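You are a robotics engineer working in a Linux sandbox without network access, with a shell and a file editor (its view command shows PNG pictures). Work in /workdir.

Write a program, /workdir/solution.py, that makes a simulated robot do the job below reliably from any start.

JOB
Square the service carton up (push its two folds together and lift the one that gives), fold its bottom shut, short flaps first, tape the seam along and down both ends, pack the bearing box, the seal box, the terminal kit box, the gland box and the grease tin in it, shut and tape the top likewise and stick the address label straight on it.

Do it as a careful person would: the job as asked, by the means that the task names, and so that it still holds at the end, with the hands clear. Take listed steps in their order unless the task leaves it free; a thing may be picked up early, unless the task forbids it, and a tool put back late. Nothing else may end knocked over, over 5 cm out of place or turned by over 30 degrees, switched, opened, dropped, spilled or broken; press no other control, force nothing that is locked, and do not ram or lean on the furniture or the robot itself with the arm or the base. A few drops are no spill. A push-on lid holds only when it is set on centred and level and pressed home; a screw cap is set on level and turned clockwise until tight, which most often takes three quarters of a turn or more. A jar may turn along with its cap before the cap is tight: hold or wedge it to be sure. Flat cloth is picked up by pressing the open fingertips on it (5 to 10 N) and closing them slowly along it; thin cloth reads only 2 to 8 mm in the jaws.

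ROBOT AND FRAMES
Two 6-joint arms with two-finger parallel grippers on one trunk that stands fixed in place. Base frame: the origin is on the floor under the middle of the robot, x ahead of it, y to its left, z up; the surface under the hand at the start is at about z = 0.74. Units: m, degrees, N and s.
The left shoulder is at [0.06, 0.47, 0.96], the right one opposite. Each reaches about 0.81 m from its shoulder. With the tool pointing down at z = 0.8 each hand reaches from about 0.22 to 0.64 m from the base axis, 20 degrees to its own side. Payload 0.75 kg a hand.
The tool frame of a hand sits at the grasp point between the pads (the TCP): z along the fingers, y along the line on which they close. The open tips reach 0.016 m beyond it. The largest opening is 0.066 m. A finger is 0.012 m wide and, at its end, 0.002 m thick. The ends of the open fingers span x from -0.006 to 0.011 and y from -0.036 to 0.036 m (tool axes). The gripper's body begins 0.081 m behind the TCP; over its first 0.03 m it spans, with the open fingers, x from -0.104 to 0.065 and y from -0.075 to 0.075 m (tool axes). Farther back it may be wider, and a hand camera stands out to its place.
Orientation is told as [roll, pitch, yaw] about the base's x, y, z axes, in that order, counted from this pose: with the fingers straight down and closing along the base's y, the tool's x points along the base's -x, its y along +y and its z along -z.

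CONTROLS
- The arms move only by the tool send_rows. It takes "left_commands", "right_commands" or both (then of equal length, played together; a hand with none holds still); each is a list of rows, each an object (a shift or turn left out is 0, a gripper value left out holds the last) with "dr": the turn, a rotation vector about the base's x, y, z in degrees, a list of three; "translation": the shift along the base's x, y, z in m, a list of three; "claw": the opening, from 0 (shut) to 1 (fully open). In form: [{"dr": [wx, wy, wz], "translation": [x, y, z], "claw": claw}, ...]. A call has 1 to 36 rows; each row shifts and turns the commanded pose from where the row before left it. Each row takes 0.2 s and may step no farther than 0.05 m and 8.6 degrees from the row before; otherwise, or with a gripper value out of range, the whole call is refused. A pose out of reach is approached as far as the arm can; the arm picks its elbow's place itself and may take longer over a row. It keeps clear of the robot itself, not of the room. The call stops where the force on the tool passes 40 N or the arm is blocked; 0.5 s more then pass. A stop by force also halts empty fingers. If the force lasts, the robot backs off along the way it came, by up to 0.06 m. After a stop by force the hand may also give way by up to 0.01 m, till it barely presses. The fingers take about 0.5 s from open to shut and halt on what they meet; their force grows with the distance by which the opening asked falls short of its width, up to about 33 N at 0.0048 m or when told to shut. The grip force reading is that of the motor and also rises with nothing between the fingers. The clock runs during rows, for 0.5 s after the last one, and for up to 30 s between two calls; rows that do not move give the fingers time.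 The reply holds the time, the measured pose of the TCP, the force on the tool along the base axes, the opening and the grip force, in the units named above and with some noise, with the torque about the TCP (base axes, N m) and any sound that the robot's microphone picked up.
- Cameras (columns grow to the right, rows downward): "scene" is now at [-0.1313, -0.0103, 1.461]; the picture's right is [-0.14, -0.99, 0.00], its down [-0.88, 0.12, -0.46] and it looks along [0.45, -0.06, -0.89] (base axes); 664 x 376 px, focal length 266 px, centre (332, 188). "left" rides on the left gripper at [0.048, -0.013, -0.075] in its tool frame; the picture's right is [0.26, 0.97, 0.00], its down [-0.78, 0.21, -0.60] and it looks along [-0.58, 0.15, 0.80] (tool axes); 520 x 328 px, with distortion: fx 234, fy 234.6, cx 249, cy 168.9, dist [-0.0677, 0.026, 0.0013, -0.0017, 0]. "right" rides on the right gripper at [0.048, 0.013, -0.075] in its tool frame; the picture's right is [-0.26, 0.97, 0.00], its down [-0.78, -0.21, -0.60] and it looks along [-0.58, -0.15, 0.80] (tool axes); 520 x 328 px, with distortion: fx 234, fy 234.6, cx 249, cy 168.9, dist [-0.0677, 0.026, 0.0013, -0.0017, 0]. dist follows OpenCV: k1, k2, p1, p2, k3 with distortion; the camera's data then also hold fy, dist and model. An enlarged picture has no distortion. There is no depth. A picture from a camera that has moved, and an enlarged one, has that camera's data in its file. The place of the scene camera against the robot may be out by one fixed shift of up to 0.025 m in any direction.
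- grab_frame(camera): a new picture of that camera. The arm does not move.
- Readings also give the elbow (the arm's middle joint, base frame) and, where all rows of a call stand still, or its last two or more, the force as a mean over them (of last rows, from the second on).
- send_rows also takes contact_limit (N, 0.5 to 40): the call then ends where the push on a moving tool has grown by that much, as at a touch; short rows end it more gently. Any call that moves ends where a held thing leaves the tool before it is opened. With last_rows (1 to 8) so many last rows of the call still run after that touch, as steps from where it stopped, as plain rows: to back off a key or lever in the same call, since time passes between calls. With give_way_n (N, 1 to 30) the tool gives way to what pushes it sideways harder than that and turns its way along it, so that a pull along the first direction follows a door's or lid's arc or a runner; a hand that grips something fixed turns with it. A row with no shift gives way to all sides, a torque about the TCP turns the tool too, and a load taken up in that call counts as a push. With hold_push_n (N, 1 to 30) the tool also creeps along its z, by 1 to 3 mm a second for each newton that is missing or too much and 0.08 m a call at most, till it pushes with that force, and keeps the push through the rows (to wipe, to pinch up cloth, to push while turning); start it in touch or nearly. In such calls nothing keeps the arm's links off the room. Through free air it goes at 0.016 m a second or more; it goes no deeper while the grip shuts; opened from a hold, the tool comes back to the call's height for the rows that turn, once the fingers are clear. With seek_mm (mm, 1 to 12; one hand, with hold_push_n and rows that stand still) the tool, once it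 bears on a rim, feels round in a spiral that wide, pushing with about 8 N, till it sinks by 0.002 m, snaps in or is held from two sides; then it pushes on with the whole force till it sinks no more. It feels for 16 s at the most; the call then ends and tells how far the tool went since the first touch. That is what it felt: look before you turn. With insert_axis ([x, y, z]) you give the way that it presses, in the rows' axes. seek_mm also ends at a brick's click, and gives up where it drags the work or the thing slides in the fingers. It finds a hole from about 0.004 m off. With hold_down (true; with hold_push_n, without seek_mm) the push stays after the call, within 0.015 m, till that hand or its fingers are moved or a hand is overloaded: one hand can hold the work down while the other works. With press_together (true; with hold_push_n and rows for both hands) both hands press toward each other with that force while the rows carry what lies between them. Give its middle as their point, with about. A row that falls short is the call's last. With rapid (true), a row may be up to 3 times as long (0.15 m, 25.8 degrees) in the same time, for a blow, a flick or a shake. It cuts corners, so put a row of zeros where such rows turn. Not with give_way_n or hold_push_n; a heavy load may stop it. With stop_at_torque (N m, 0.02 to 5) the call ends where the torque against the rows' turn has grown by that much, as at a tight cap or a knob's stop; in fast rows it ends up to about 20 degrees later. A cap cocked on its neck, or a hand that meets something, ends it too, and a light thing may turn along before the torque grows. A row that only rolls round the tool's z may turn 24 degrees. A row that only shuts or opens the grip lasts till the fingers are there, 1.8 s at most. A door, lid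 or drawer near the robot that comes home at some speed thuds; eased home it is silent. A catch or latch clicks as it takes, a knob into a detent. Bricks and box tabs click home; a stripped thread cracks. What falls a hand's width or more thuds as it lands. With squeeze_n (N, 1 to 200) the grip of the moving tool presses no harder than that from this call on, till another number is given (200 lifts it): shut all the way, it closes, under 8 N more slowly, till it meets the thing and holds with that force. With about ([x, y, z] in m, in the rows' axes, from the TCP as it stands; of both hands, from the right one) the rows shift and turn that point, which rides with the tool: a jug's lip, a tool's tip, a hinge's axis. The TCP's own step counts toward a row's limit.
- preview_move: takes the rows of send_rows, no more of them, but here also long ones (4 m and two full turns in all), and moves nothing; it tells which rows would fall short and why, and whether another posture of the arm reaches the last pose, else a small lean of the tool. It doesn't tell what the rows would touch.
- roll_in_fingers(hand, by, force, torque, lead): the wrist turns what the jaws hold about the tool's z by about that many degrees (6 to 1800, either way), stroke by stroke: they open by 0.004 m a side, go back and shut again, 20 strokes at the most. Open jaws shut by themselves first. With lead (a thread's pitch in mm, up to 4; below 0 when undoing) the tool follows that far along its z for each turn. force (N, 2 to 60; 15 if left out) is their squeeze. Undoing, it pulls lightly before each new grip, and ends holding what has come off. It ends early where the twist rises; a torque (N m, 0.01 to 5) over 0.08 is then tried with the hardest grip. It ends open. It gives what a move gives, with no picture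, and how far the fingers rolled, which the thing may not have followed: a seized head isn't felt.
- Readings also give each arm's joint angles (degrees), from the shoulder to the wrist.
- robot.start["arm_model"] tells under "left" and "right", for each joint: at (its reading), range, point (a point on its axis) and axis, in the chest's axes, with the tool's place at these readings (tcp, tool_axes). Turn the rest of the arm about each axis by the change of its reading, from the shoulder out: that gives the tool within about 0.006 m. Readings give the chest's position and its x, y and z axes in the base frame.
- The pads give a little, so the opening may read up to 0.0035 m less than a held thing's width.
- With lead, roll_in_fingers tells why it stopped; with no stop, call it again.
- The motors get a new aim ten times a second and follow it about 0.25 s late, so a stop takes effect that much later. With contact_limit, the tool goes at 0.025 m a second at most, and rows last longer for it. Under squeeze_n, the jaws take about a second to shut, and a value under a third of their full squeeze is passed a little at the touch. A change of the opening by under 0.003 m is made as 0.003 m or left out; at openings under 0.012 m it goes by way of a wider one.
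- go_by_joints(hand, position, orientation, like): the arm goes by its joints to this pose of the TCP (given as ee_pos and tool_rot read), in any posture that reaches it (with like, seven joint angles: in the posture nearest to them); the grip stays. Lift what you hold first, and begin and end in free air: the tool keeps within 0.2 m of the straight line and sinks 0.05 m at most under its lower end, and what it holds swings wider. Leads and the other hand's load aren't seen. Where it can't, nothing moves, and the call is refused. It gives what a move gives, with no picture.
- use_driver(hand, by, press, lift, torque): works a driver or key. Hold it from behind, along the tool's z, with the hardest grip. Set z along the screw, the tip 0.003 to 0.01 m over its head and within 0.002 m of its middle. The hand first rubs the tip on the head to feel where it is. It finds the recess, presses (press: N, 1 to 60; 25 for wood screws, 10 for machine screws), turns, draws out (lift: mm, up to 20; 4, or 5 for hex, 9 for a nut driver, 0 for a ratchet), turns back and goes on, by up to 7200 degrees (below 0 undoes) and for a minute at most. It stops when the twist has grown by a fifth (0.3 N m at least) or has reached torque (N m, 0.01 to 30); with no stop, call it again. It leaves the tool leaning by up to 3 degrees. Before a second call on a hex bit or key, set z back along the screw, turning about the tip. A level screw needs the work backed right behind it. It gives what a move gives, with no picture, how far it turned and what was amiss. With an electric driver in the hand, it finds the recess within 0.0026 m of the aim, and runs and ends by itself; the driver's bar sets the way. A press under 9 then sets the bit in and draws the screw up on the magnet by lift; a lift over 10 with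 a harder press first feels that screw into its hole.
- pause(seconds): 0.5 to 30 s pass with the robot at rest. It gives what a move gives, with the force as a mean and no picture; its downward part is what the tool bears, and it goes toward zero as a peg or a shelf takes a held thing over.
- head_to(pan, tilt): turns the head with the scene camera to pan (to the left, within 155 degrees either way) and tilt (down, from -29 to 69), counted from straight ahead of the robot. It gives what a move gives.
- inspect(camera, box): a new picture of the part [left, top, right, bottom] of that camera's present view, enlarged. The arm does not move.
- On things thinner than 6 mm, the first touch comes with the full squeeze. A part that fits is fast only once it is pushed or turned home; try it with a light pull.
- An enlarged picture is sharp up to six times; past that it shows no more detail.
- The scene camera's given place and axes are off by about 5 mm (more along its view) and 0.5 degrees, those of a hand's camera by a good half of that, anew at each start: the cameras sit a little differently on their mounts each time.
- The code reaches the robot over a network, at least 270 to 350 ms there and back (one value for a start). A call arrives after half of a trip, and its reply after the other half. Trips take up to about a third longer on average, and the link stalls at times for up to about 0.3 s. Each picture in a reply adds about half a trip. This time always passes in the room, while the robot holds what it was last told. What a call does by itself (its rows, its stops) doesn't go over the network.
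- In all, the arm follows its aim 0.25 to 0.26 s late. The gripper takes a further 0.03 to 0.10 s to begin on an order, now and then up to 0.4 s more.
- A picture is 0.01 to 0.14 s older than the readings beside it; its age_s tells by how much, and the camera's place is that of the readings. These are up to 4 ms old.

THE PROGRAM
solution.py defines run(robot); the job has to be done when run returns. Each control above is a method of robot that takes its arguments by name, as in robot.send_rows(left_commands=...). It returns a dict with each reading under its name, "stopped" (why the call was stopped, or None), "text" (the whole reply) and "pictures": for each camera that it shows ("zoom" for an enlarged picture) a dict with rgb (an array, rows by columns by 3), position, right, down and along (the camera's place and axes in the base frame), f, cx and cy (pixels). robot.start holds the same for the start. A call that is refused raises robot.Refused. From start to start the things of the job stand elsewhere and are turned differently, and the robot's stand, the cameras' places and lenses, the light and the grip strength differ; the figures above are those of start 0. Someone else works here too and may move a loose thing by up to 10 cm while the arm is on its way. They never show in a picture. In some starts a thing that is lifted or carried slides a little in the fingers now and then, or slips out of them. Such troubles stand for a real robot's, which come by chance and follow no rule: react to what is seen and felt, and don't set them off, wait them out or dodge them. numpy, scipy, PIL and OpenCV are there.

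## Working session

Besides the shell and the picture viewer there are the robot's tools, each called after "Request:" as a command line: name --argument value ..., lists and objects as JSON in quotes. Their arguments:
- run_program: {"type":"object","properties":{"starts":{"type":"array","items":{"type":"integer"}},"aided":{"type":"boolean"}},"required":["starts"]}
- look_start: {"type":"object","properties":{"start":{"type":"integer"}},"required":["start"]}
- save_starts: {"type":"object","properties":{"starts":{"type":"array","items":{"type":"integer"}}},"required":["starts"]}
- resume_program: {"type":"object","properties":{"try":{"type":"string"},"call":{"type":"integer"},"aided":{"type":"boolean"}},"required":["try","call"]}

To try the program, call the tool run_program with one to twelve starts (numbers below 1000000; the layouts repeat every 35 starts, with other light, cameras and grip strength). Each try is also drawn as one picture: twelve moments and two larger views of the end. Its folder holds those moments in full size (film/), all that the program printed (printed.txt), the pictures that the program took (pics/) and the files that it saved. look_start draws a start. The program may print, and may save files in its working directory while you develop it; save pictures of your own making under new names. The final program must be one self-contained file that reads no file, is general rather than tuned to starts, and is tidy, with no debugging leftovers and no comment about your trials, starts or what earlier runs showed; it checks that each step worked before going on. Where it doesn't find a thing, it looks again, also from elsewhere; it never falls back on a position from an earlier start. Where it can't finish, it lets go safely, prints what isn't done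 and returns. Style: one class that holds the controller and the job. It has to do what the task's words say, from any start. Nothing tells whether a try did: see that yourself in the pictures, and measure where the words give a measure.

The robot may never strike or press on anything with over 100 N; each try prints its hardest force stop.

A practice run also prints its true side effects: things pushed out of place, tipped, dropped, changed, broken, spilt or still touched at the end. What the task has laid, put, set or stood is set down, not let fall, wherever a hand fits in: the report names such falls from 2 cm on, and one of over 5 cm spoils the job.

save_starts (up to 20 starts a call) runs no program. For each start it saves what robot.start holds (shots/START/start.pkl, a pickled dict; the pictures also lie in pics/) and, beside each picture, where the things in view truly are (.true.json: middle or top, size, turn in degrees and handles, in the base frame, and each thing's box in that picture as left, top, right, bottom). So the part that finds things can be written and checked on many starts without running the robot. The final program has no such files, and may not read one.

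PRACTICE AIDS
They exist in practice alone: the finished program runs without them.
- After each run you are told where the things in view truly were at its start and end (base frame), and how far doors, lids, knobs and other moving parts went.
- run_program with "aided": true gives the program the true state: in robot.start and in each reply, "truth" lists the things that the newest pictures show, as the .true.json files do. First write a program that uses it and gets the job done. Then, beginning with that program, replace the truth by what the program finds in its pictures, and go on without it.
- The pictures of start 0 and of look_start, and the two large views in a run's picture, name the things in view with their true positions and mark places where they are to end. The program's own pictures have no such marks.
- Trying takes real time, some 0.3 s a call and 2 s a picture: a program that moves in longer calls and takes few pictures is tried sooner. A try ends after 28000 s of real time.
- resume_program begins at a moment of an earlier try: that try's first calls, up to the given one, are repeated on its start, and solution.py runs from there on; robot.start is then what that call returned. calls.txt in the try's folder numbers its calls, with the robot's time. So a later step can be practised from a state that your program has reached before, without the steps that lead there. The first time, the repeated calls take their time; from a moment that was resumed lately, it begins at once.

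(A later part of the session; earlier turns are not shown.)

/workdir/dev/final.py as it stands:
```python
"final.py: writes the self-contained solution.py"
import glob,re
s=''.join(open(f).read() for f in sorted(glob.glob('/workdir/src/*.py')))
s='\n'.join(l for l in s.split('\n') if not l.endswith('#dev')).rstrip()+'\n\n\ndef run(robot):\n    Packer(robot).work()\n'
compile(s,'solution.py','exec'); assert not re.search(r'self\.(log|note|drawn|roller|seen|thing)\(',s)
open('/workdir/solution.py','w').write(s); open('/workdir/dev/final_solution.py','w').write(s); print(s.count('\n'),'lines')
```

```bash
cd /workdir && python3 dev/final.py && python3 -m py_compile solution.py && wc solution.py && grep -nE "#dev|\.log\(|\.note\(|drawn|truth|open\(|pickle|imwrite|start [0-9]|run [0-9]" solution.py | head -20; grep -nE "^class |^def |^import|^from" solution.py
```

```text
2008 lines
  2008  12636 108514 solution.py
7:import re
8:from collections import namedtuple
9:from contextlib import suppress
10:from itertools import product
12:import cv2
13:import numpy as np
14:from scipy.ndimage import gaussian_filter1d
15:from scipy.optimize import minimize
16:from scipy.spatial.transform import Rotation
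19:def vec(*values):
60:def unit(v):
64:def cos_sin(angle):
68:def bearing(v):
72:def wrap(angle, period=360):
76:def spin(rotation_vector):
80:def rotvec(matrix):
84:def rz(angle):
88:def aim(heading, lean=0., roll=0.):
93:def at(point, rotation, force=ZERO, offset=TIP):
99:def shifted(pose, by=ZERO, force=ZERO):
103:def facing(hand, eye, target, roll=0.):
110:def blend(a, b, share):
115:def steps_between(a, b, shift, turn):
119:def lowest(pose):
123:def hand_points(opening):
132:def swept(poses, opening):
137:def clearance(points, obstacles):
148:def moved(place, x=0., y=0.):
152:def shoulder(hand):
156:def stretch(hand, pose):
161:def forward(hand, joints):
173:def jacobian(hand, joints):
179:def inverse(hand, pose, wrist_bend=1):
196:def block(xs, ys, zs):
200:def drum(x, y, radius, zs):
207:def spot(place, height=0.):
211:def placed(shape, place):
216:def flat_carton():
223:def swing(angle):
229:def lying_carton(half, slant=0.):
234:def standing_carton(rim, flaps):
244:def crease(wall, rim):
248:def project(view, points):
253:def in_sight(view, pixels):
260:def sample(image, pixels):
267:def silhouette(pixels, shape, size):
277:def edge_marks(view, shape, tint, reach):
311:def confirmed(view, shape, tint):
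317:def fit_outline(model, guess, doubt, reach):
334:def tan(colours):
340:def hued(hue, spread, saturation):
347:def grey(colours):
351:def print_shades(item, points):
361:def fit_print(view, item, top, doubt):
417:def gun_rotation(yaw, pitch, roll=90):
421:def gun_shift(start, end):
426:class Trouble(Exception):
430:class Packer:
2007:def run(robot):
```

```bash
cd /workdir; cat src/90_run.py
```

```text
    # ---- The job ----

    def withdraw(self, hand):
        """Opens a hand, after putting back the gun if it has it, and brings it up to its lookout."""
        self.trim[hand], self.working_point[hand] = np.zeros(6), ZERO
        if self.load[hand][0] > 3 and self.opening(hand) > .01:
            self.move(right=self.above(hand, self.goal[hand]))
            self.put_gun_back()
        self.load[hand] = 0, ZERO
        self.goal[hand] = shifted(self.pose(hand))
        self.grip(min(1, self.opening(hand) / OPENING + .2), hand)
        with suppress(Trouble):
            self.shift(**{hand: -self.goal[hand][1] @ Z * .03}, speed=.06)
        with suppress(Trouble):
            self.move(**{hand: self.above(hand, self.goal[hand], max(.97, BENCH + self.bulk()[1][2] + .02))}, speed=.1)
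        if self.bend[hand] < 0:
            self.flip_wrist(hand)
        self.park(hand)

    def recover(self):
        for hand in HANDS:
            self.withdraw(hand)
        if self.carton is not None:
            self.find_again()

    def steps(self):
        """What is to be done, and the actions for it, which are begun anew if one of them does not work."""
        taping = self.hold_flaps, self.take_gun, self.tape_seam, self.put_gun_back, self.check_tape
        return [('find the carton', self.calibrate),
                ('square the carton up', self.make_room, self.square_up),
                ('stand it bottom up', self.make_room, self.stand_up),
                ('fold the short bottom flaps', self.fold_short_bottom_flaps),
                ('turn it lengthwise', self.turn_lengthwise),
                ('fold the long bottom flaps', self.fold_long_flaps),
                ('tape the bottom', *taping),
                ('lay the carton on its end', self.lay_on_end),
                ('stand it on its bottom', self.stand_on_bottom),
                ('open it', self.open_front_flap),
                ('pack the bearing box', self.pack_bearings),
                ('pack the seal box', self.pack_seals),
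                ('pack the terminal kit box', self.pack_terminals),
                ('pack the gland box', self.pack_glands),
                ('pack the grease tin', self.pack_tin),
                ('bend the front flap up again', self.close_front_flap),
                ('fold the short top flaps', self.fold_short_top_flaps),
                ('turn the carton back', self.turn_back),
                ('fold the long top flaps', self.fold_long_flaps),
                ('tape the top', *taping),
                ('stick the label on', self.take_label, self.stick_label)]

    def attempt(self, task, *actions):
        """Tells whether the actions have worked. A picture that cannot be fitted at all ends them like any other trouble."""
        try:
            for action in actions:
                action()
        except (Trouble, ValueError, StopIteration, cv2.error) as trouble:
            print(f'Trying to {task}: {trouble}.')
            return False
        return True

    def work(self):
        steps = self.steps()
        for done, (task, *actions) in enumerate(steps):
            if not (self.attempt(task, *actions) or any(self.attempt(task, self.recover, *actions) for _ in range(3))):
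                for hand in HANDS:
                    self.attempt('let go', lambda: self.withdraw(hand))
                print('Not done:', '; '.join(step[0] for step in steps[done:]))
                return
        print('The carton is packed, taped and labelled.')
```

```bash
cd /workdir && sed -n 1,560p solution.py
```

```text
"""Erects, packs, tapes and labels the service carton.

Lengths are in metres, angles in degrees. A pose is (position, rotation matrix) in the base frame; a waypoint
adds the wrench that the hand is to exert there. A place is (x, y, yaw) on the bench. A shape is a list of convex
parts, each given by its corners. The carton's axes are u (along the seam), w (across it) and up.
"""
import re
from collections import namedtuple
from contextlib import suppress
from itertools import product

import cv2
import numpy as np
from scipy.ndimage import gaussian_filter1d
from scipy.optimize import minimize
from scipy.spatial.transform import Rotation


def vec(*values):
    return np.array(values[0] if len(values) == 1 else values, float)


X, Y, Z = np.eye(3)
ZERO = np.zeros(3)
DOWN = np.diag([-1., 1., -1.])
LEFT, RIGHT = HANDS = ('left', 'right')
SIDE = {LEFT: 1, RIGHT: -1}
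BENCH = 0.74
PLATFORM = vec(.36, 1.6, .093)                      # the robot's own, as a block on the bench's level

JOINT_LOW = vec(-175, -104, 2, -175, -105, -175)
JOINT_HIGH = vec(175, 70, 178, 175, 126, 175)
STIFFNESS = vec(78, 180, 180, 50, 50, 10)           # N m per radian
UPPER_ARM, FOREARM, HAND_LENGTH = vec(.06, 0, .3), .3, .1998
EASY_REACH = .565                                   # farther from the shoulder the force reading is unusable
OPENING = .066
TIP = vec(0, 0, .016)
HULL = vec([(x, y * s, z) for s in (-1, 1) for x, y, z in (
    (0, .036, .016), (.022, .075, -.072), (-.022, .075, -.072), (.022, .075, -.1), (-.022, .075, -.1),
    (.065, .027, -.065), (.065, .027, -.092), (-.115, .022, -.1), (-.115, .022, -.145),
    (.04, .04, -.22), (-.04, .04, -.22))])
CAMERA_EYE = {hand: vec(.048, -.013 * SIDE[hand], -.075) for hand in HANDS}

# How far things may be from where they read. An arm's rows: six joints, its camera's shift and turn, its foot's.
ARM_DOUBT = vec([1, .6, .6], [3, 3, 3], [.003] * 3, [.35] * 3, [.004] * 3, [.4, .4, .01])
SCENE_DOUBT = vec([.015] * 3, [.6] * 3)

HALF_CARTON = vec(.122, .087, 0)                    # to the middle of the walls
ON_ITS_SIDE, ON_ITS_END = vec(.124, .137, .089), vec(.089, .095, .124)      # half sizes, flaps toward the robot
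FLAP, FLOOR = .086, .008
AJAR = -43                                          # where the front top flap rests while the carton is packed
RIM_ON_FLAPS, RIM_ON_BOTTOM = .187, .104            # height of the long flaps' creases
SITE = vec(.35, -.04, -28)                          # where both hands reach the carton best
SWEEP = .17                                         # the room that it needs there to be turned
PUSHING_PAD = vec(0, -.02, .016)                    # on the right hand, as it squares the carton up

WARM = vec(1, 0, -1)


def unit(v):
    return v / np.linalg.norm(v, axis=-1, keepdims=True)


def cos_sin(angle):
    return np.cos(np.radians(angle)), np.sin(np.radians(angle))


def bearing(v):
    return np.degrees(np.arctan2(v[1], v[0]))


def wrap(angle, period=360):
    return (angle + period / 2) % period - period / 2


def spin(rotation_vector):
    return cv2.Rodrigues(np.radians(rotation_vector))[0]


def rotvec(matrix):
    return Rotation.from_matrix(matrix).as_rotvec(degrees=True)


def rz(angle):
    return spin(Z * angle)


def aim(heading, lean=0., roll=0.):
    """Fingers leaning from straight down toward a heading, then rolled about themselves."""
    return rz(heading) @ spin(-Y * lean) @ DOWN @ rz(roll)


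def at(point, rotation, force=ZERO, offset=TIP):
    """The waypoint that has the tool's point `offset` at `point`, pushing there with `force`."""
    arm = rotation @ offset
    return point - arm, rotation, np.r_[force, np.cross(arm, force)]


def shifted(pose, by=ZERO, force=ZERO):
    return at(pose[0] + by, pose[1], force, ZERO)


def facing(hand, eye, target, roll=0.):
    """The waypoint that has the hand's camera at `eye` and shows the target clear of the fingers."""
    sight = unit(target - eye)
    rotation = aim(bearing(sight), np.degrees(np.arccos(-sight[2])), roll) @ spin(vec(6 * SIDE[hand], 23, 0))
    return at(eye, rotation, offset=CAMERA_EYE[hand])


def blend(a, b, share):
    return (a[0] + (b[0] - a[0]) * share, spin(rotvec(b[1] @ a[1].T) * share) @ a[1],
            *(x + (y - x) * share for x, y in zip(a[2:], b[2:])))


def steps_between(a, b, shift, turn):
    return int(np.ceil(max(np.linalg.norm(b[0] - a[0]) / shift, np.linalg.norm(rotvec(b[1] @ a[1].T)) / turn) - 1e-6))


def lowest(pose):
    return pose[0][2] + (HULL @ pose[1][2]).min()


def hand_points(opening):
    """Points all over a hand, in its tool's axes."""
    fingers = [(x * min(.006 + .32 * back, .028), side * min(opening / 2 + y, .075), .016 - back)
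               for back in np.arange(0, .088, .011) for y in (0, .002 + .45 * back) for x in (-1, 1) for side in (-1, 1)]
    return np.r_[fingers, block((-.022, .022), np.linspace(-.075, .075, 7), (-.072, -.1)),
                 block([.065], (-.027, 0, .027), (-.065, -.092)), block((-.06, -.09, -.115), (-.022, .022), (-.1, -.145)),
                 block((-.04, 0, .04), (-.04, 0, .04), np.arange(-.11, -.3, -.03))]


def swept(poses, opening):
    points = hand_points(opening)
    return np.concatenate([pose[0] + points @ pose[1].T for pose in poses])


def clearance(points, obstacles):
    """The least distance from these points to any of the obstacles: blocks, each as (place, size[, corner radius])."""
    def distance(place, size, rounding=0.):
        local = (points - spot(place)) @ rz(place[2])
        beyond = np.abs(local[:, :2]) - size[:2] / 2 + rounding
        aside = np.linalg.norm(np.maximum(beyond, 0), axis=1) + np.minimum(beyond.max(1), 0) - rounding
        return np.maximum(aside, local[:, 2] - size[2]).min()

    return min(distance(*obstacle) for obstacle in obstacles)


def moved(place, x=0., y=0.):
    return place + rz(place[2]) @ vec(x, y, 0)


def shoulder(hand):
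    return vec(.06, .47 * SIDE[hand], .96)


def stretch(hand, pose):
    """The wrist's distance from the shoulder."""
    return np.linalg.norm(pose[0] - pose[1][:, 2] * HAND_LENGTH - shoulder(hand))


def forward(hand, joints):
    """The tool's pose, and each joint's axis and pivot."""
    twist = -SIDE[hand] * Z
    point, rotation, hinges = shoulder(hand), np.eye(3), []
    for angle, axis, link in zip(joints, (twist, Y, Y, twist, Y, twist),
                                 (ZERO, UPPER_ARM, Z * FOREARM, ZERO, ZERO, Z * HAND_LENGTH)):
        hinges.append((rotation @ axis, point))
        rotation = rotation @ spin(axis * angle)
        point = point + rotation @ link
    return point, rotation, hinges


def jacobian(hand, joints):
    point, _, hinges = forward(hand, joints)
    axes, pivots = map(np.array, zip(*hinges))
    return np.c_[np.cross(axes, point - pivots), axes].T


def inverse(hand, pose, wrist_bend=1):
    """Joint angles with the elbow up and the wrist bent forward (1) or back (-1); NaN out of reach."""
    wrist = pose[0] - pose[1][:, 2] * HAND_LENGTH - shoulder(hand)
    upper, crank = np.linalg.norm(UPPER_ARM), np.arctan2(UPPER_ARM[0], UPPER_ARM[2])
    cosine = (wrist @ wrist - upper ** 2 - FOREARM ** 2) / (2 * upper * FOREARM)
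    if abs(cosine) > 1:
        return np.full(6, np.nan)
    bend = np.arccos(cosine)
    lift = np.degrees(np.arctan2(np.hypot(*wrist[:2]), wrist[2]) - crank
                      - np.arctan2(FOREARM * np.sin(bend), upper + FOREARM * cosine))
    waist, elbow = bearing(wrist), np.degrees(bend + crank)
    rest = (rz(waist) @ spin(Y * (lift + elbow))).T @ pose[1]
    sign = -SIDE[hand]
    return vec(sign * waist, lift, elbow, sign * bearing(rest[:, 2] * wrist_bend),
               wrist_bend * np.degrees(np.arccos(np.clip(rest[2, 2], -1, 1))), sign * bearing(rest[2, :2] * (-1, 1) * wrist_bend))


def block(xs, ys, zs):
    return vec(list(product(xs, ys, zs)))


def drum(x, y, radius, zs):
    return vec([(x + radius * c, y + radius * s, z) for c, s in zip(*cos_sin(np.arange(0, 360, 15))) for z in zs])


FOOTPRINT = block(np.linspace(-.124, .124, 9), np.linspace(-.089, .089, 7), [0])


def spot(place, height=0.):
    return vec(place[0], place[1], BENCH + height)


def placed(shape, place):
    rotation = rz(place[2])
    return [spot(place) + part @ rotation.T for part in shape]


def flat_carton():
    """The upper faces of the folded carton, about the middle of the wall that it lies on."""
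    left = [block((-.1178, .046), (-.1356, .1356), [0]), block((-.1215, .05), (-.05, .05), [0])]
    right = [block((.054, .2878), (-.137, .137), [.0117]), block((.05, .2915), (-.052, .052), [.0117])]
    return [part + np.outer(.006 + .019 * part[:, 0], Z) for part in left] + right


def swing(angle):
    """How far the right fold has moved when the flat carton has opened by this angle."""
    c, s = cos_sin(angle)
    return vec(c - 1, 0, s - .035) * .17


def lying_carton(half, slant=0.):
    part = block((-half[0], half[0]), (-half[1], half[1]), (0, 2 * half[2]))
    return [part + np.outer(part[:, 2] * np.radians(slant), X)]


def standing_carton(rim, flaps):
    """The carton with its upper flaps (at -u, +u, -w, +w) folded in by these angles from upright."""
    shape = [block((-.124, .124), (-.089, .089), (0, rim - .002))]
    for wall, angle in zip((-X, X, -Y, Y), flaps):
        half = np.where(wall, .002, HALF_CARTON - .005)
        flap = block((-half[0], half[0]), (-half[1], half[1]), (0, FLAP))
        shape.append(flap @ spin(np.cross(wall, Z) * angle).T + crease(wall, rim))
    return shape


def crease(wall, rim):
    return wall * HALF_CARTON + Z * (rim - .004 * abs(wall[0]))


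def project(view, points):
    local = (points - view['eye']) @ view['axes']
    return view['centre'] + view['focal'] * local[..., :2] / np.maximum(local[..., 2:], .02)


def in_sight(view, pixels):
    """Whether these pixels are well clear of the platform, whose edge could pass for that of a thing behind it."""
    rays = ((pixels - view['centre']) / view['focal']) @ view['axes'][:, :2].T + view['axes'][:, 2]
    ahead = view['eye'][0] + rays[..., 0] / rays[..., 2] * (BENCH + PLATFORM[2] - view['eye'][2])
    return (view['camera'] in HANDS) | (ahead > PLATFORM[0] / 2 + .03)


def sample(image, pixels):
    """The image's values at these pixels; NaN outside it."""
    grid = pixels.astype('f4').reshape(len(pixels), -1, 2)
    values = cv2.remap(image, grid[..., 0], grid[..., 1], cv2.INTER_LINEAR, borderValue=(np.nan,) * 3)
    return values.reshape(pixels.shape[:-1] + image.shape[2:])


def silhouette(pixels, shape, size):
    """The mask of a shape whose corners show at these pixels, and the rim of each part as corner indices."""
    mask, rims, first = np.zeros(size, 'f4'), [], 0
    for part in shape:
        rims.append(first + cv2.convexHull(pixels[first:first + len(part)].astype('f4'), returnPoints=False)[:, 0])
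        cv2.fillConvexPoly(mask, (pixels[rims[-1]] * 16).round().astype('i4'), 1, shift=4)
        first += len(part)
    return mask, rims


def edge_marks(view, shape, tint, reach):
    """Looks across the shape's outline, `reach` pixels to each side, for where the tint ends.

    Gives each outline point as weights of the corners, its outward normal and the edge found (NaN for none).
    """
    corners = np.concatenate(shape)
    pixels, each = project(view, corners), np.eye(len(corners))
    mask, rims = silhouette(pixels, shape, view['rgb'].shape[:2])
    weights, tangents = [], []
    for a, b in ((a, b) for rim in rims for a, b in zip(rim, np.roll(rim, -1))):
        count = min(int(np.linalg.norm(pixels[b] - pixels[a]) / 8 + .5), 40)
        weights += [each[a] + (each[b] - each[a]) * (i + .5) / count for i in range(count)]
        tangents += [pixels[b] - pixels[a]] * count
    weights, tangents = vec(weights), unit(vec(tangents))
    points, normals = project(view, weights @ corners), tangents[:, ::-1] * (1, -1)
    outer = in_sight(view, points) & (sample(mask, points[:, None] + normals[:, None] * vec(2.5, 5, 8)[:, None]).max(1) < .5)
    weights, tangents, points, normals = (x[outer] for x in (weights, tangents, points, normals))
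    if not outer.any():
        return weights, normals, points
    offsets = np.arange(-reach - 4, reach + 4.01, .5)
    colours = sample(view['rgb'], points[:, None, None] + offsets[:, None, None] * normals[:, None, None]
                     + np.arange(-2, 3)[:, None] * tangents[:, None, None]).mean(2)
    fall = np.nan_to_num(-2 * gaussian_filter1d(colours @ tint, 2, axis=1, order=1))
    light = colours.max(2)
    fall[~(np.roll(light, -7, 1) > .35 * np.roll(light, 7, 1)) & (tint.sum() == 0)] = 0     # hidden by an arm
    fall[:, :8] = fall[:, -8:] = 0
    best = np.clip(fall.argmax(1), 1, len(offsets) - 2)
    before, peak, after = (fall[np.arange(len(best)), best + i] for i in (-1, 0, 1))
    found = offsets[best] + .25 * (before - after) / np.minimum(before - 2 * peak + after, -1e-6)
    edges = points + found[:, None] * normals
    edges[(peak < 4) | (before <= 0) | (after <= 0) | ~in_sight(view, edges)] = np.nan
    return weights, normals, edges


def confirmed(view, shape, tint):
    """The share of the shape's outline that lies on an edge of the picture."""
    weights, _, edges = edge_marks(view, shape, tint, 4)
    return np.sum(np.linalg.norm(project(view, weights @ np.concatenate(shape)) - edges, axis=1) < 1.5) / max(len(edges), 1)


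def fit_outline(model, guess, doubt, reach):
    """Tunes the values of `model` (values -> a list of view, shape and tint) until the shapes' outlines lie on the pictures' edges."""
    def misses(change):
        return np.concatenate([((project(view, weights @ np.concatenate(shape)) - edges) * normals).sum(1)
                               for (view, shape, _), (weights, normals, edges) in zip(model(guess + change * doubt), marks)])

    change = np.zeros(len(guess))
    for pixels in np.r_[np.geomspace(reach, 4, 5).round(), 4]:
        marks = [edge_marks(*sight, pixels) for sight in model(guess + change * doubt)]
        for scale in pixels / vec(3, 5, 7):
            miss = misses(change)
            slopes = np.nan_to_num([misses(change + step) - miss for step in np.eye(len(guess)) * .01]) / .01
            weighted = slopes * np.nan_to_num(.25 / (scale ** 2 + miss ** 2))
            change -= np.linalg.solve(weighted @ slopes.T + np.eye(len(guess)), weighted @ np.nan_to_num(miss) + change)
    return guess + change * doubt


def tan(colours):
    """How much like card these colours are, from 0 to 1."""
    red, green, blue = np.moveaxis(colours, -1, 0)
    return np.clip((red - blue) / (red + 1e-3) * 8 - .6, 0, 1) * (green > .68 * red) * (blue > .3 * red) * (red > .6)


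def hued(hue, spread, saturation):
    def likeness(colours):
        hues, saturations, _ = cv2.split(cv2.cvtColor(colours.astype('f4'), cv2.COLOR_RGB2HSV))
        return (np.abs(wrap(hues - hue)) < spread) * np.clip((saturations - saturation) * 8, 0, 1)
    return likeness


def grey(colours):
    return np.clip(2 - 8 * np.ptp(colours, axis=-1) / (colours.max(-1) + 1e-3), 0, 1)


def print_shades(item, points):
    """The shade that an item's top has at these points of it."""
    shades = np.zeros(points.shape[:-1])
    for half, low, high, shade in item.marks:
        inside = np.minimum(half * item.size[0] - np.abs(points[..., 0]),
                            (high - low) / 2 * item.size[1] - np.abs(points[..., 1] - (high + low) / 2 * item.size[1]))
        shades += (shade - shades) * np.clip(.5 + inside / .002, 0, 1)
    return shades


def fit_print(view, item, top, doubt):
    """Tunes the values of `top` (values -> pose of the item's top) until its print lies on the picture's.

    Gives the values and the likeness, up to 1.
    """
    points = block(*(np.linspace(-.47, .47, 60) * item.size[axis] for axis in (0, 1)), [0])
    shades, image = print_shades(item, points), cv2.GaussianBlur(view['rgb'] @ item.tint.astype('f4'), (0, 0), 1)

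    def cost(change):
        origin, axes = top(change * doubt)
        seen = sample(image, project(view, origin + points @ axes.T))
        shown = ~np.isnan(seen)
        return .003 * change @ change - (np.corrcoef(seen[shown], shades[shown])[0, 1] if shown.mean() > .6 else 0)

    steps = np.eye(len(doubt))
    start = min(np.r_[block(*[np.arange(-3.75, 4, .75)] * 2, [0])[:, :2] @ steps[:2], steps, -steps, steps * 2, steps * -2], key=cost)
    best = minimize(cost, start, method='Nelder-Mead', options=dict(initial_simplex=np.r_[[start], start + steps / 2], xatol=.02))
    return best.x * doubt, -best.fun


# The `marks` on an item's top show in `tint`; each is (half width, from, to, shade), in parts of the top's size.
# The fingers have to `lean` so much for the hand to fit into the carton with it.
Item = namedtuple('Item', 'name size tint likeness marks lean', defaults=[0])
BOX_PRINT = (.35, .29, .39, .5), (.42, .04, .16, .45), (.3, -.13, -.02, .45), (.36, -.445, -.23, 1), (.27, -.41, -.27, .55)
BEARINGS = Item('bearing box', vec(.052, .052, .034), X, hued(212, 25, .2), BOX_PRINT, 16)
SEALS = Item('seal box', vec(.045, .06, .024), X, hued(140, 35, .2), BOX_PRINT, 21)
TERMINALS = Item('terminal kit box', vec(.05, .078, .036), Y, grey, BOX_PRINT, 21)
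GLANDS = Item('gland box', vec(.048, .07, .032), Z, hued(25, 20, .2), BOX_PRINT, 22)
TIN = Item('grease tin', vec(.051, .051, .037), vec(-1, 2, -1), hued(55, 20, .12), [(.33, -.3, .3, 1)], 36)
GOODS = {LEFT: [BEARINGS, SEALS, TERMINALS, GLANDS], RIGHT: [TIN]}
FEEDER = vec(.12, .14, .075)                        # with the label that overhangs it
LABEL = Item('address label', vec(.092, .13, .075), Z, grey,
             ((.413, -.438, .438, 1), (.33, .33, .39, .7), (.3, -.07, .18, .85), (.29, -.32, -.17, .55)))
PINCH, LABEL_W = .045, -.043                        # from the label's middle to the fingertips; from the seam to it

Plan = namedtuple('Plan', 'cost line slide space')

# Degrees and metres by which a grasp differs from one straight down across an item's middle.
Grasp = namedtuple('Grasp', 'turn lean skew roll slide')

# `outline` is told from the bench by `tint`; `patch` is the part that has the thing's own colour.
Thing = namedtuple('Thing', 'name outline tint patch likeness yaws')

# The tape gun as it lies, about its roller: x from the handle to the roller, y toward the roll.
HANDLE = block((-.294, -.165), (.022, .0425), (.016, .043))
GUN = Thing('tape gun', [drum(-.105, .06, .054, (.005, .054)), HANDLE], WARM,
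            [drum(-.105, .06, .037, [.055]), HANDLE], hued(0, 13, .3), range(-60, 61, 4))
GUN_HUB = [drum(-.105, .06, .038, (.054, .056))]
GUN_PLAN = np.r_[drum(-.105, .06, .054, [0]), block(np.arange(-.29, .02, .02), (-.005, .045), [0])]
SPARE_ROLL = Thing('spare roll', [drum(0, 0, .054, (0, .048))], WARM, [drum(0, 0, .054, (0, .048))], hued(30, 15, .35), [0])
ROLLER, GUN_HEEL, GUN_CENTRE = vec(0, 0, .029), vec(.008, -.007, 0), vec(-.109, .05, .027)
ROLLER_RADIUS = .012
GRIP_DOUBT = .004, .001, .003, 2, 8, 2
GUN_GRIP, GUN_HOLD = vec(-.182, .032, .027), spin(-Y * 40) @ aim(180)      # aslant, the pads bear more of its twist


def gun_rotation(yaw, pitch, roll=90):
    return rz(yaw) @ spin(Y * pitch) @ spin(X * roll)


def gun_shift(start, end):
    """The way of the gun's middle between two places."""
    return placed([GUN_CENTRE], end)[0] - placed([GUN_CENTRE], start)[0]


class Trouble(Exception):
    """A step has not worked."""


class Packer:
    def __init__(self, robot):
        self.robot = robot
        self.reading = dict(robot.start)
        self.error = {LEFT: ARM_DOUBT * 0, RIGHT: ARM_DOUBT * 0, 'scene': SCENE_DOUBT * 0}
        self.goal = {hand: shifted(self.read_pose(hand)) for hand in HANDS}
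        self.command = {hand: self.read_pose(hand) for hand in HANDS}
        self.last_way = {hand: np.zeros(6) for hand in HANDS}
        self.trim = {hand: np.zeros(6) for hand in HANDS}
        self.load = {hand: (0, ZERO) for hand in HANDS}
        self.working_point = {hand: ZERO for hand in HANDS}
        self.bend = {hand: 1 for hand in HANDS}
        self.jolted = set()         # hands whose command is known only roughly, after a stop
        self.heard = ''
        self.overview = None
        self.carton, self.shape, self.rim, self.flaps, self.slant = None, flat_carton(), RIM_ON_FLAPS, None, 0
        self.edge, self.site, self.push_line, self.slide = 0, SITE, 0, 0
        self.gun_home, self.gun_in_hand, self.gun_slid = None, None, ZERO
        self.places, self.packed, self.missed, self.in_hand, self.label_skew = {}, [], [], None, 0
        self.obstacles = {'platform': (ZERO, PLATFORM)}

    # ---- The arms: soft joints with friction, which read a few degrees wrong ----

    def call(self, control, **arguments):
        try:
            reply = getattr(self.robot, control)(**arguments)
        except self.robot.Refused as refusal:
            raise Trouble(f'{control} was refused: {refusal}')
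        self.reading.update(reply)
        self.heard += reply.get('heard') or ''
        return reply

    def read_pose(self, hand):
        angles = self.reading[hand + '_tool_rot']
        return vec(self.reading[hand + '_ee_pos']), Rotation.from_euler('xyz', angles, degrees=True).as_matrix() @ DOWN

    def opening(self, hand):
        return self.reading[hand + '_opening']

    def true_pose(self, hand, joints):
        error = self.error[hand]
        point, rotation, _ = forward(hand, joints + error[:2].ravel())
        tilt = spin(error[5])
        return shoulder(hand) + error[4] + tilt @ (point - shoulder(hand)), tilt @ rotation

    def pose(self, hand):
        return self.true_pose(hand, inverse(hand, self.read_pose(hand), self.bend[hand]))

    def joints(self, hand, pose):
        """What the joints read when the tool truly has this pose."""
        error = self.error[hand]
        back = spin(-error[5])
        pose = shoulder(hand) + back @ (pose[0] - shoulder(hand) - error[4]), back @ pose[1]
        return inverse(hand, pose, self.bend[hand]) - error[:2].ravel()

    def strain(self, hand, pose, margin=8):
        """By how much a pose is too far out, or too near the end of a joint."""
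        joints = self.joints(hand, pose)
        play = np.r_[joints - JOINT_LOW, JOINT_HIGH - joints, joints[4] * self.bend[hand] - 1].min()
        return max(0, stretch(hand, pose) - EASY_REACH) + np.nan_to_num(np.maximum(0, margin - play) / 100, nan=1)

    def reachable(self, hand, pose, margin=8):
        return self.strain(hand, pose, margin) == 0

    def lead(self, hand, waypoint, way):
        """The command that holds a waypoint against the arm's sag, its friction, its load and the push asked."""
        joints = self.joints(hand, waypoint)
        if not np.all((JOINT_LOW < joints) & (joints < JOINT_HIGH)):
            raise Trouble(f'the {hand} arm cannot reach {waypoint[0].round(3)}')
        rates = jacobian(hand, joints)
        lever = rates[2]
        sag = vec(0, -.15 - 2.2 * lever[1], .45, -2.6 * lever[3], -1.2 * lever[4], 0)
        friction = vec(.15, .1 + 1.15 * abs(lever[1]), .32, .18, .22, .1)
        weight, centre = self.load[hand]
        wrench = waypoint[2] + at(ZERO, waypoint[1], Z * weight, centre)[2]
        return forward(hand, joints - sag + friction * way + np.degrees(wrench @ rates / STIFFNESS) + self.trim[hand])[:2]

    def move(self, left=None, right=None, speed=.15, turning=35, rows=1, rest=1, claw=None, sliding=1., **options):
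        """Takes each hand through its waypoint or list of waypoints, in step with the other."""
        routes = {hand: route if isinstance(route, list) else [route]
                  for hand, route in zip(HANDS, (left, right)) if route is not None}
        ticks = [{hand: (self.goal[hand], self.last_way[hand]) for hand in routes}]
        for leg in range(max(map(len, routes.values()))):
            ends = {hand: (ticks[-1][hand][0], route[min(leg, len(route) - 1)]) for hand, route in routes.items()}
            count = max(rows, *(steps_between(*pair, speed * .2, turning * .2) for pair in ends.values()))
            for share in np.arange(1, count + 1) / count:
                before, after = ticks[-1], {}
                for hand, pair in ends.items():
                    waypoint = blend(*pair, share)
                    turned = self.joints(hand, waypoint) - self.joints(hand, before[hand][0])
                    way = np.clip(before[hand][1] + turned / .04, -1, 1)
                    after[hand] = waypoint, way, self.lead(hand, waypoint, way * sliding)
                ticks.append(after)
        self.send(ticks[1:] + ticks[-1:] * rest, claw if isinstance(claw, dict) else dict.fromkeys(routes, claw), options)

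    def send(self, ticks, claws, options, stops=0):
        """Plays the ticks' commands. The joints' friction can pass for a blow, most of all far out, so after a stop
        the rest is tried slowly."""
        rows, tick_of_row, last = {hand: [] for hand in ticks[0]}, [], dict(self.command)
        for index, tick in enumerate(ticks):
            parts = max(1, *(steps_between(last[hand], tick[hand][2], *((.006, 2) if stops else (.049, 8.5))) for hand in tick))
            tick_of_row += [index] * parts
            for hand, (_, _, command) in tick.items():
                rows[hand] += [{'translation': ((command[0] - last[hand][0]) / parts).tolist(),
                                'dr': (rotvec(command[1] @ last[hand][1].T) / parts).tolist(),
                                **({} if claws.get(hand) is None else {'claw': float(claws[hand])})}] * parts
                last[hand] = command
        for first in range(0, len(tick_of_row), 36):
            reply = self.call('send_rows', **{hand + '_commands': rows[hand][first:first + 36] for hand in rows}, **options)
            stop = reply['stopped'] or 'out of reach' * ('out of reach' in reply['text'])
            if stop:
                held = {hand: (self.goal[hand], self.last_way[hand], self.command[hand]) for hand in HANDS}
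                self.command.update({hand: self.read_pose(hand) for hand in rows})
                self.jolted = set(HANDS)
                blow = re.search(r'row (\d+) \((left|right) hand\): the force', stop)
                if blow and stops < (3 if stretch(blow[2], self.read_pose(blow[2])) > .5 else 1):
                    rest = ticks[tick_of_row[first + int(blow[1]) - 1]:]
                    return self.send([{**held, **tick} for tick in rest], claws, options, stops + 1)
                self.goal = {hand: shifted(self.pose(hand)) for hand in HANDS}
                self.trim = {hand: np.zeros(6) for hand in HANDS}
                raise Trouble(f'a move was cut short ({stop})')
        for hand, state in ticks[-1].items():
            self.goal[hand], self.last_way[hand], self.command[hand] = state

    def shift(self, left=None, right=None, **options):
        self.move(*(by if by is None else shifted(self.goal[hand], by) for hand, by in zip(HANDS, (left, right))), **options)

    def grip(self, claw, *hands, **options):
        self.move(**{hand: self.goal[hand] for hand in hands}, claw=claw, rest=4, **options)

    def travel(self, left=None, right=None, **options):
```

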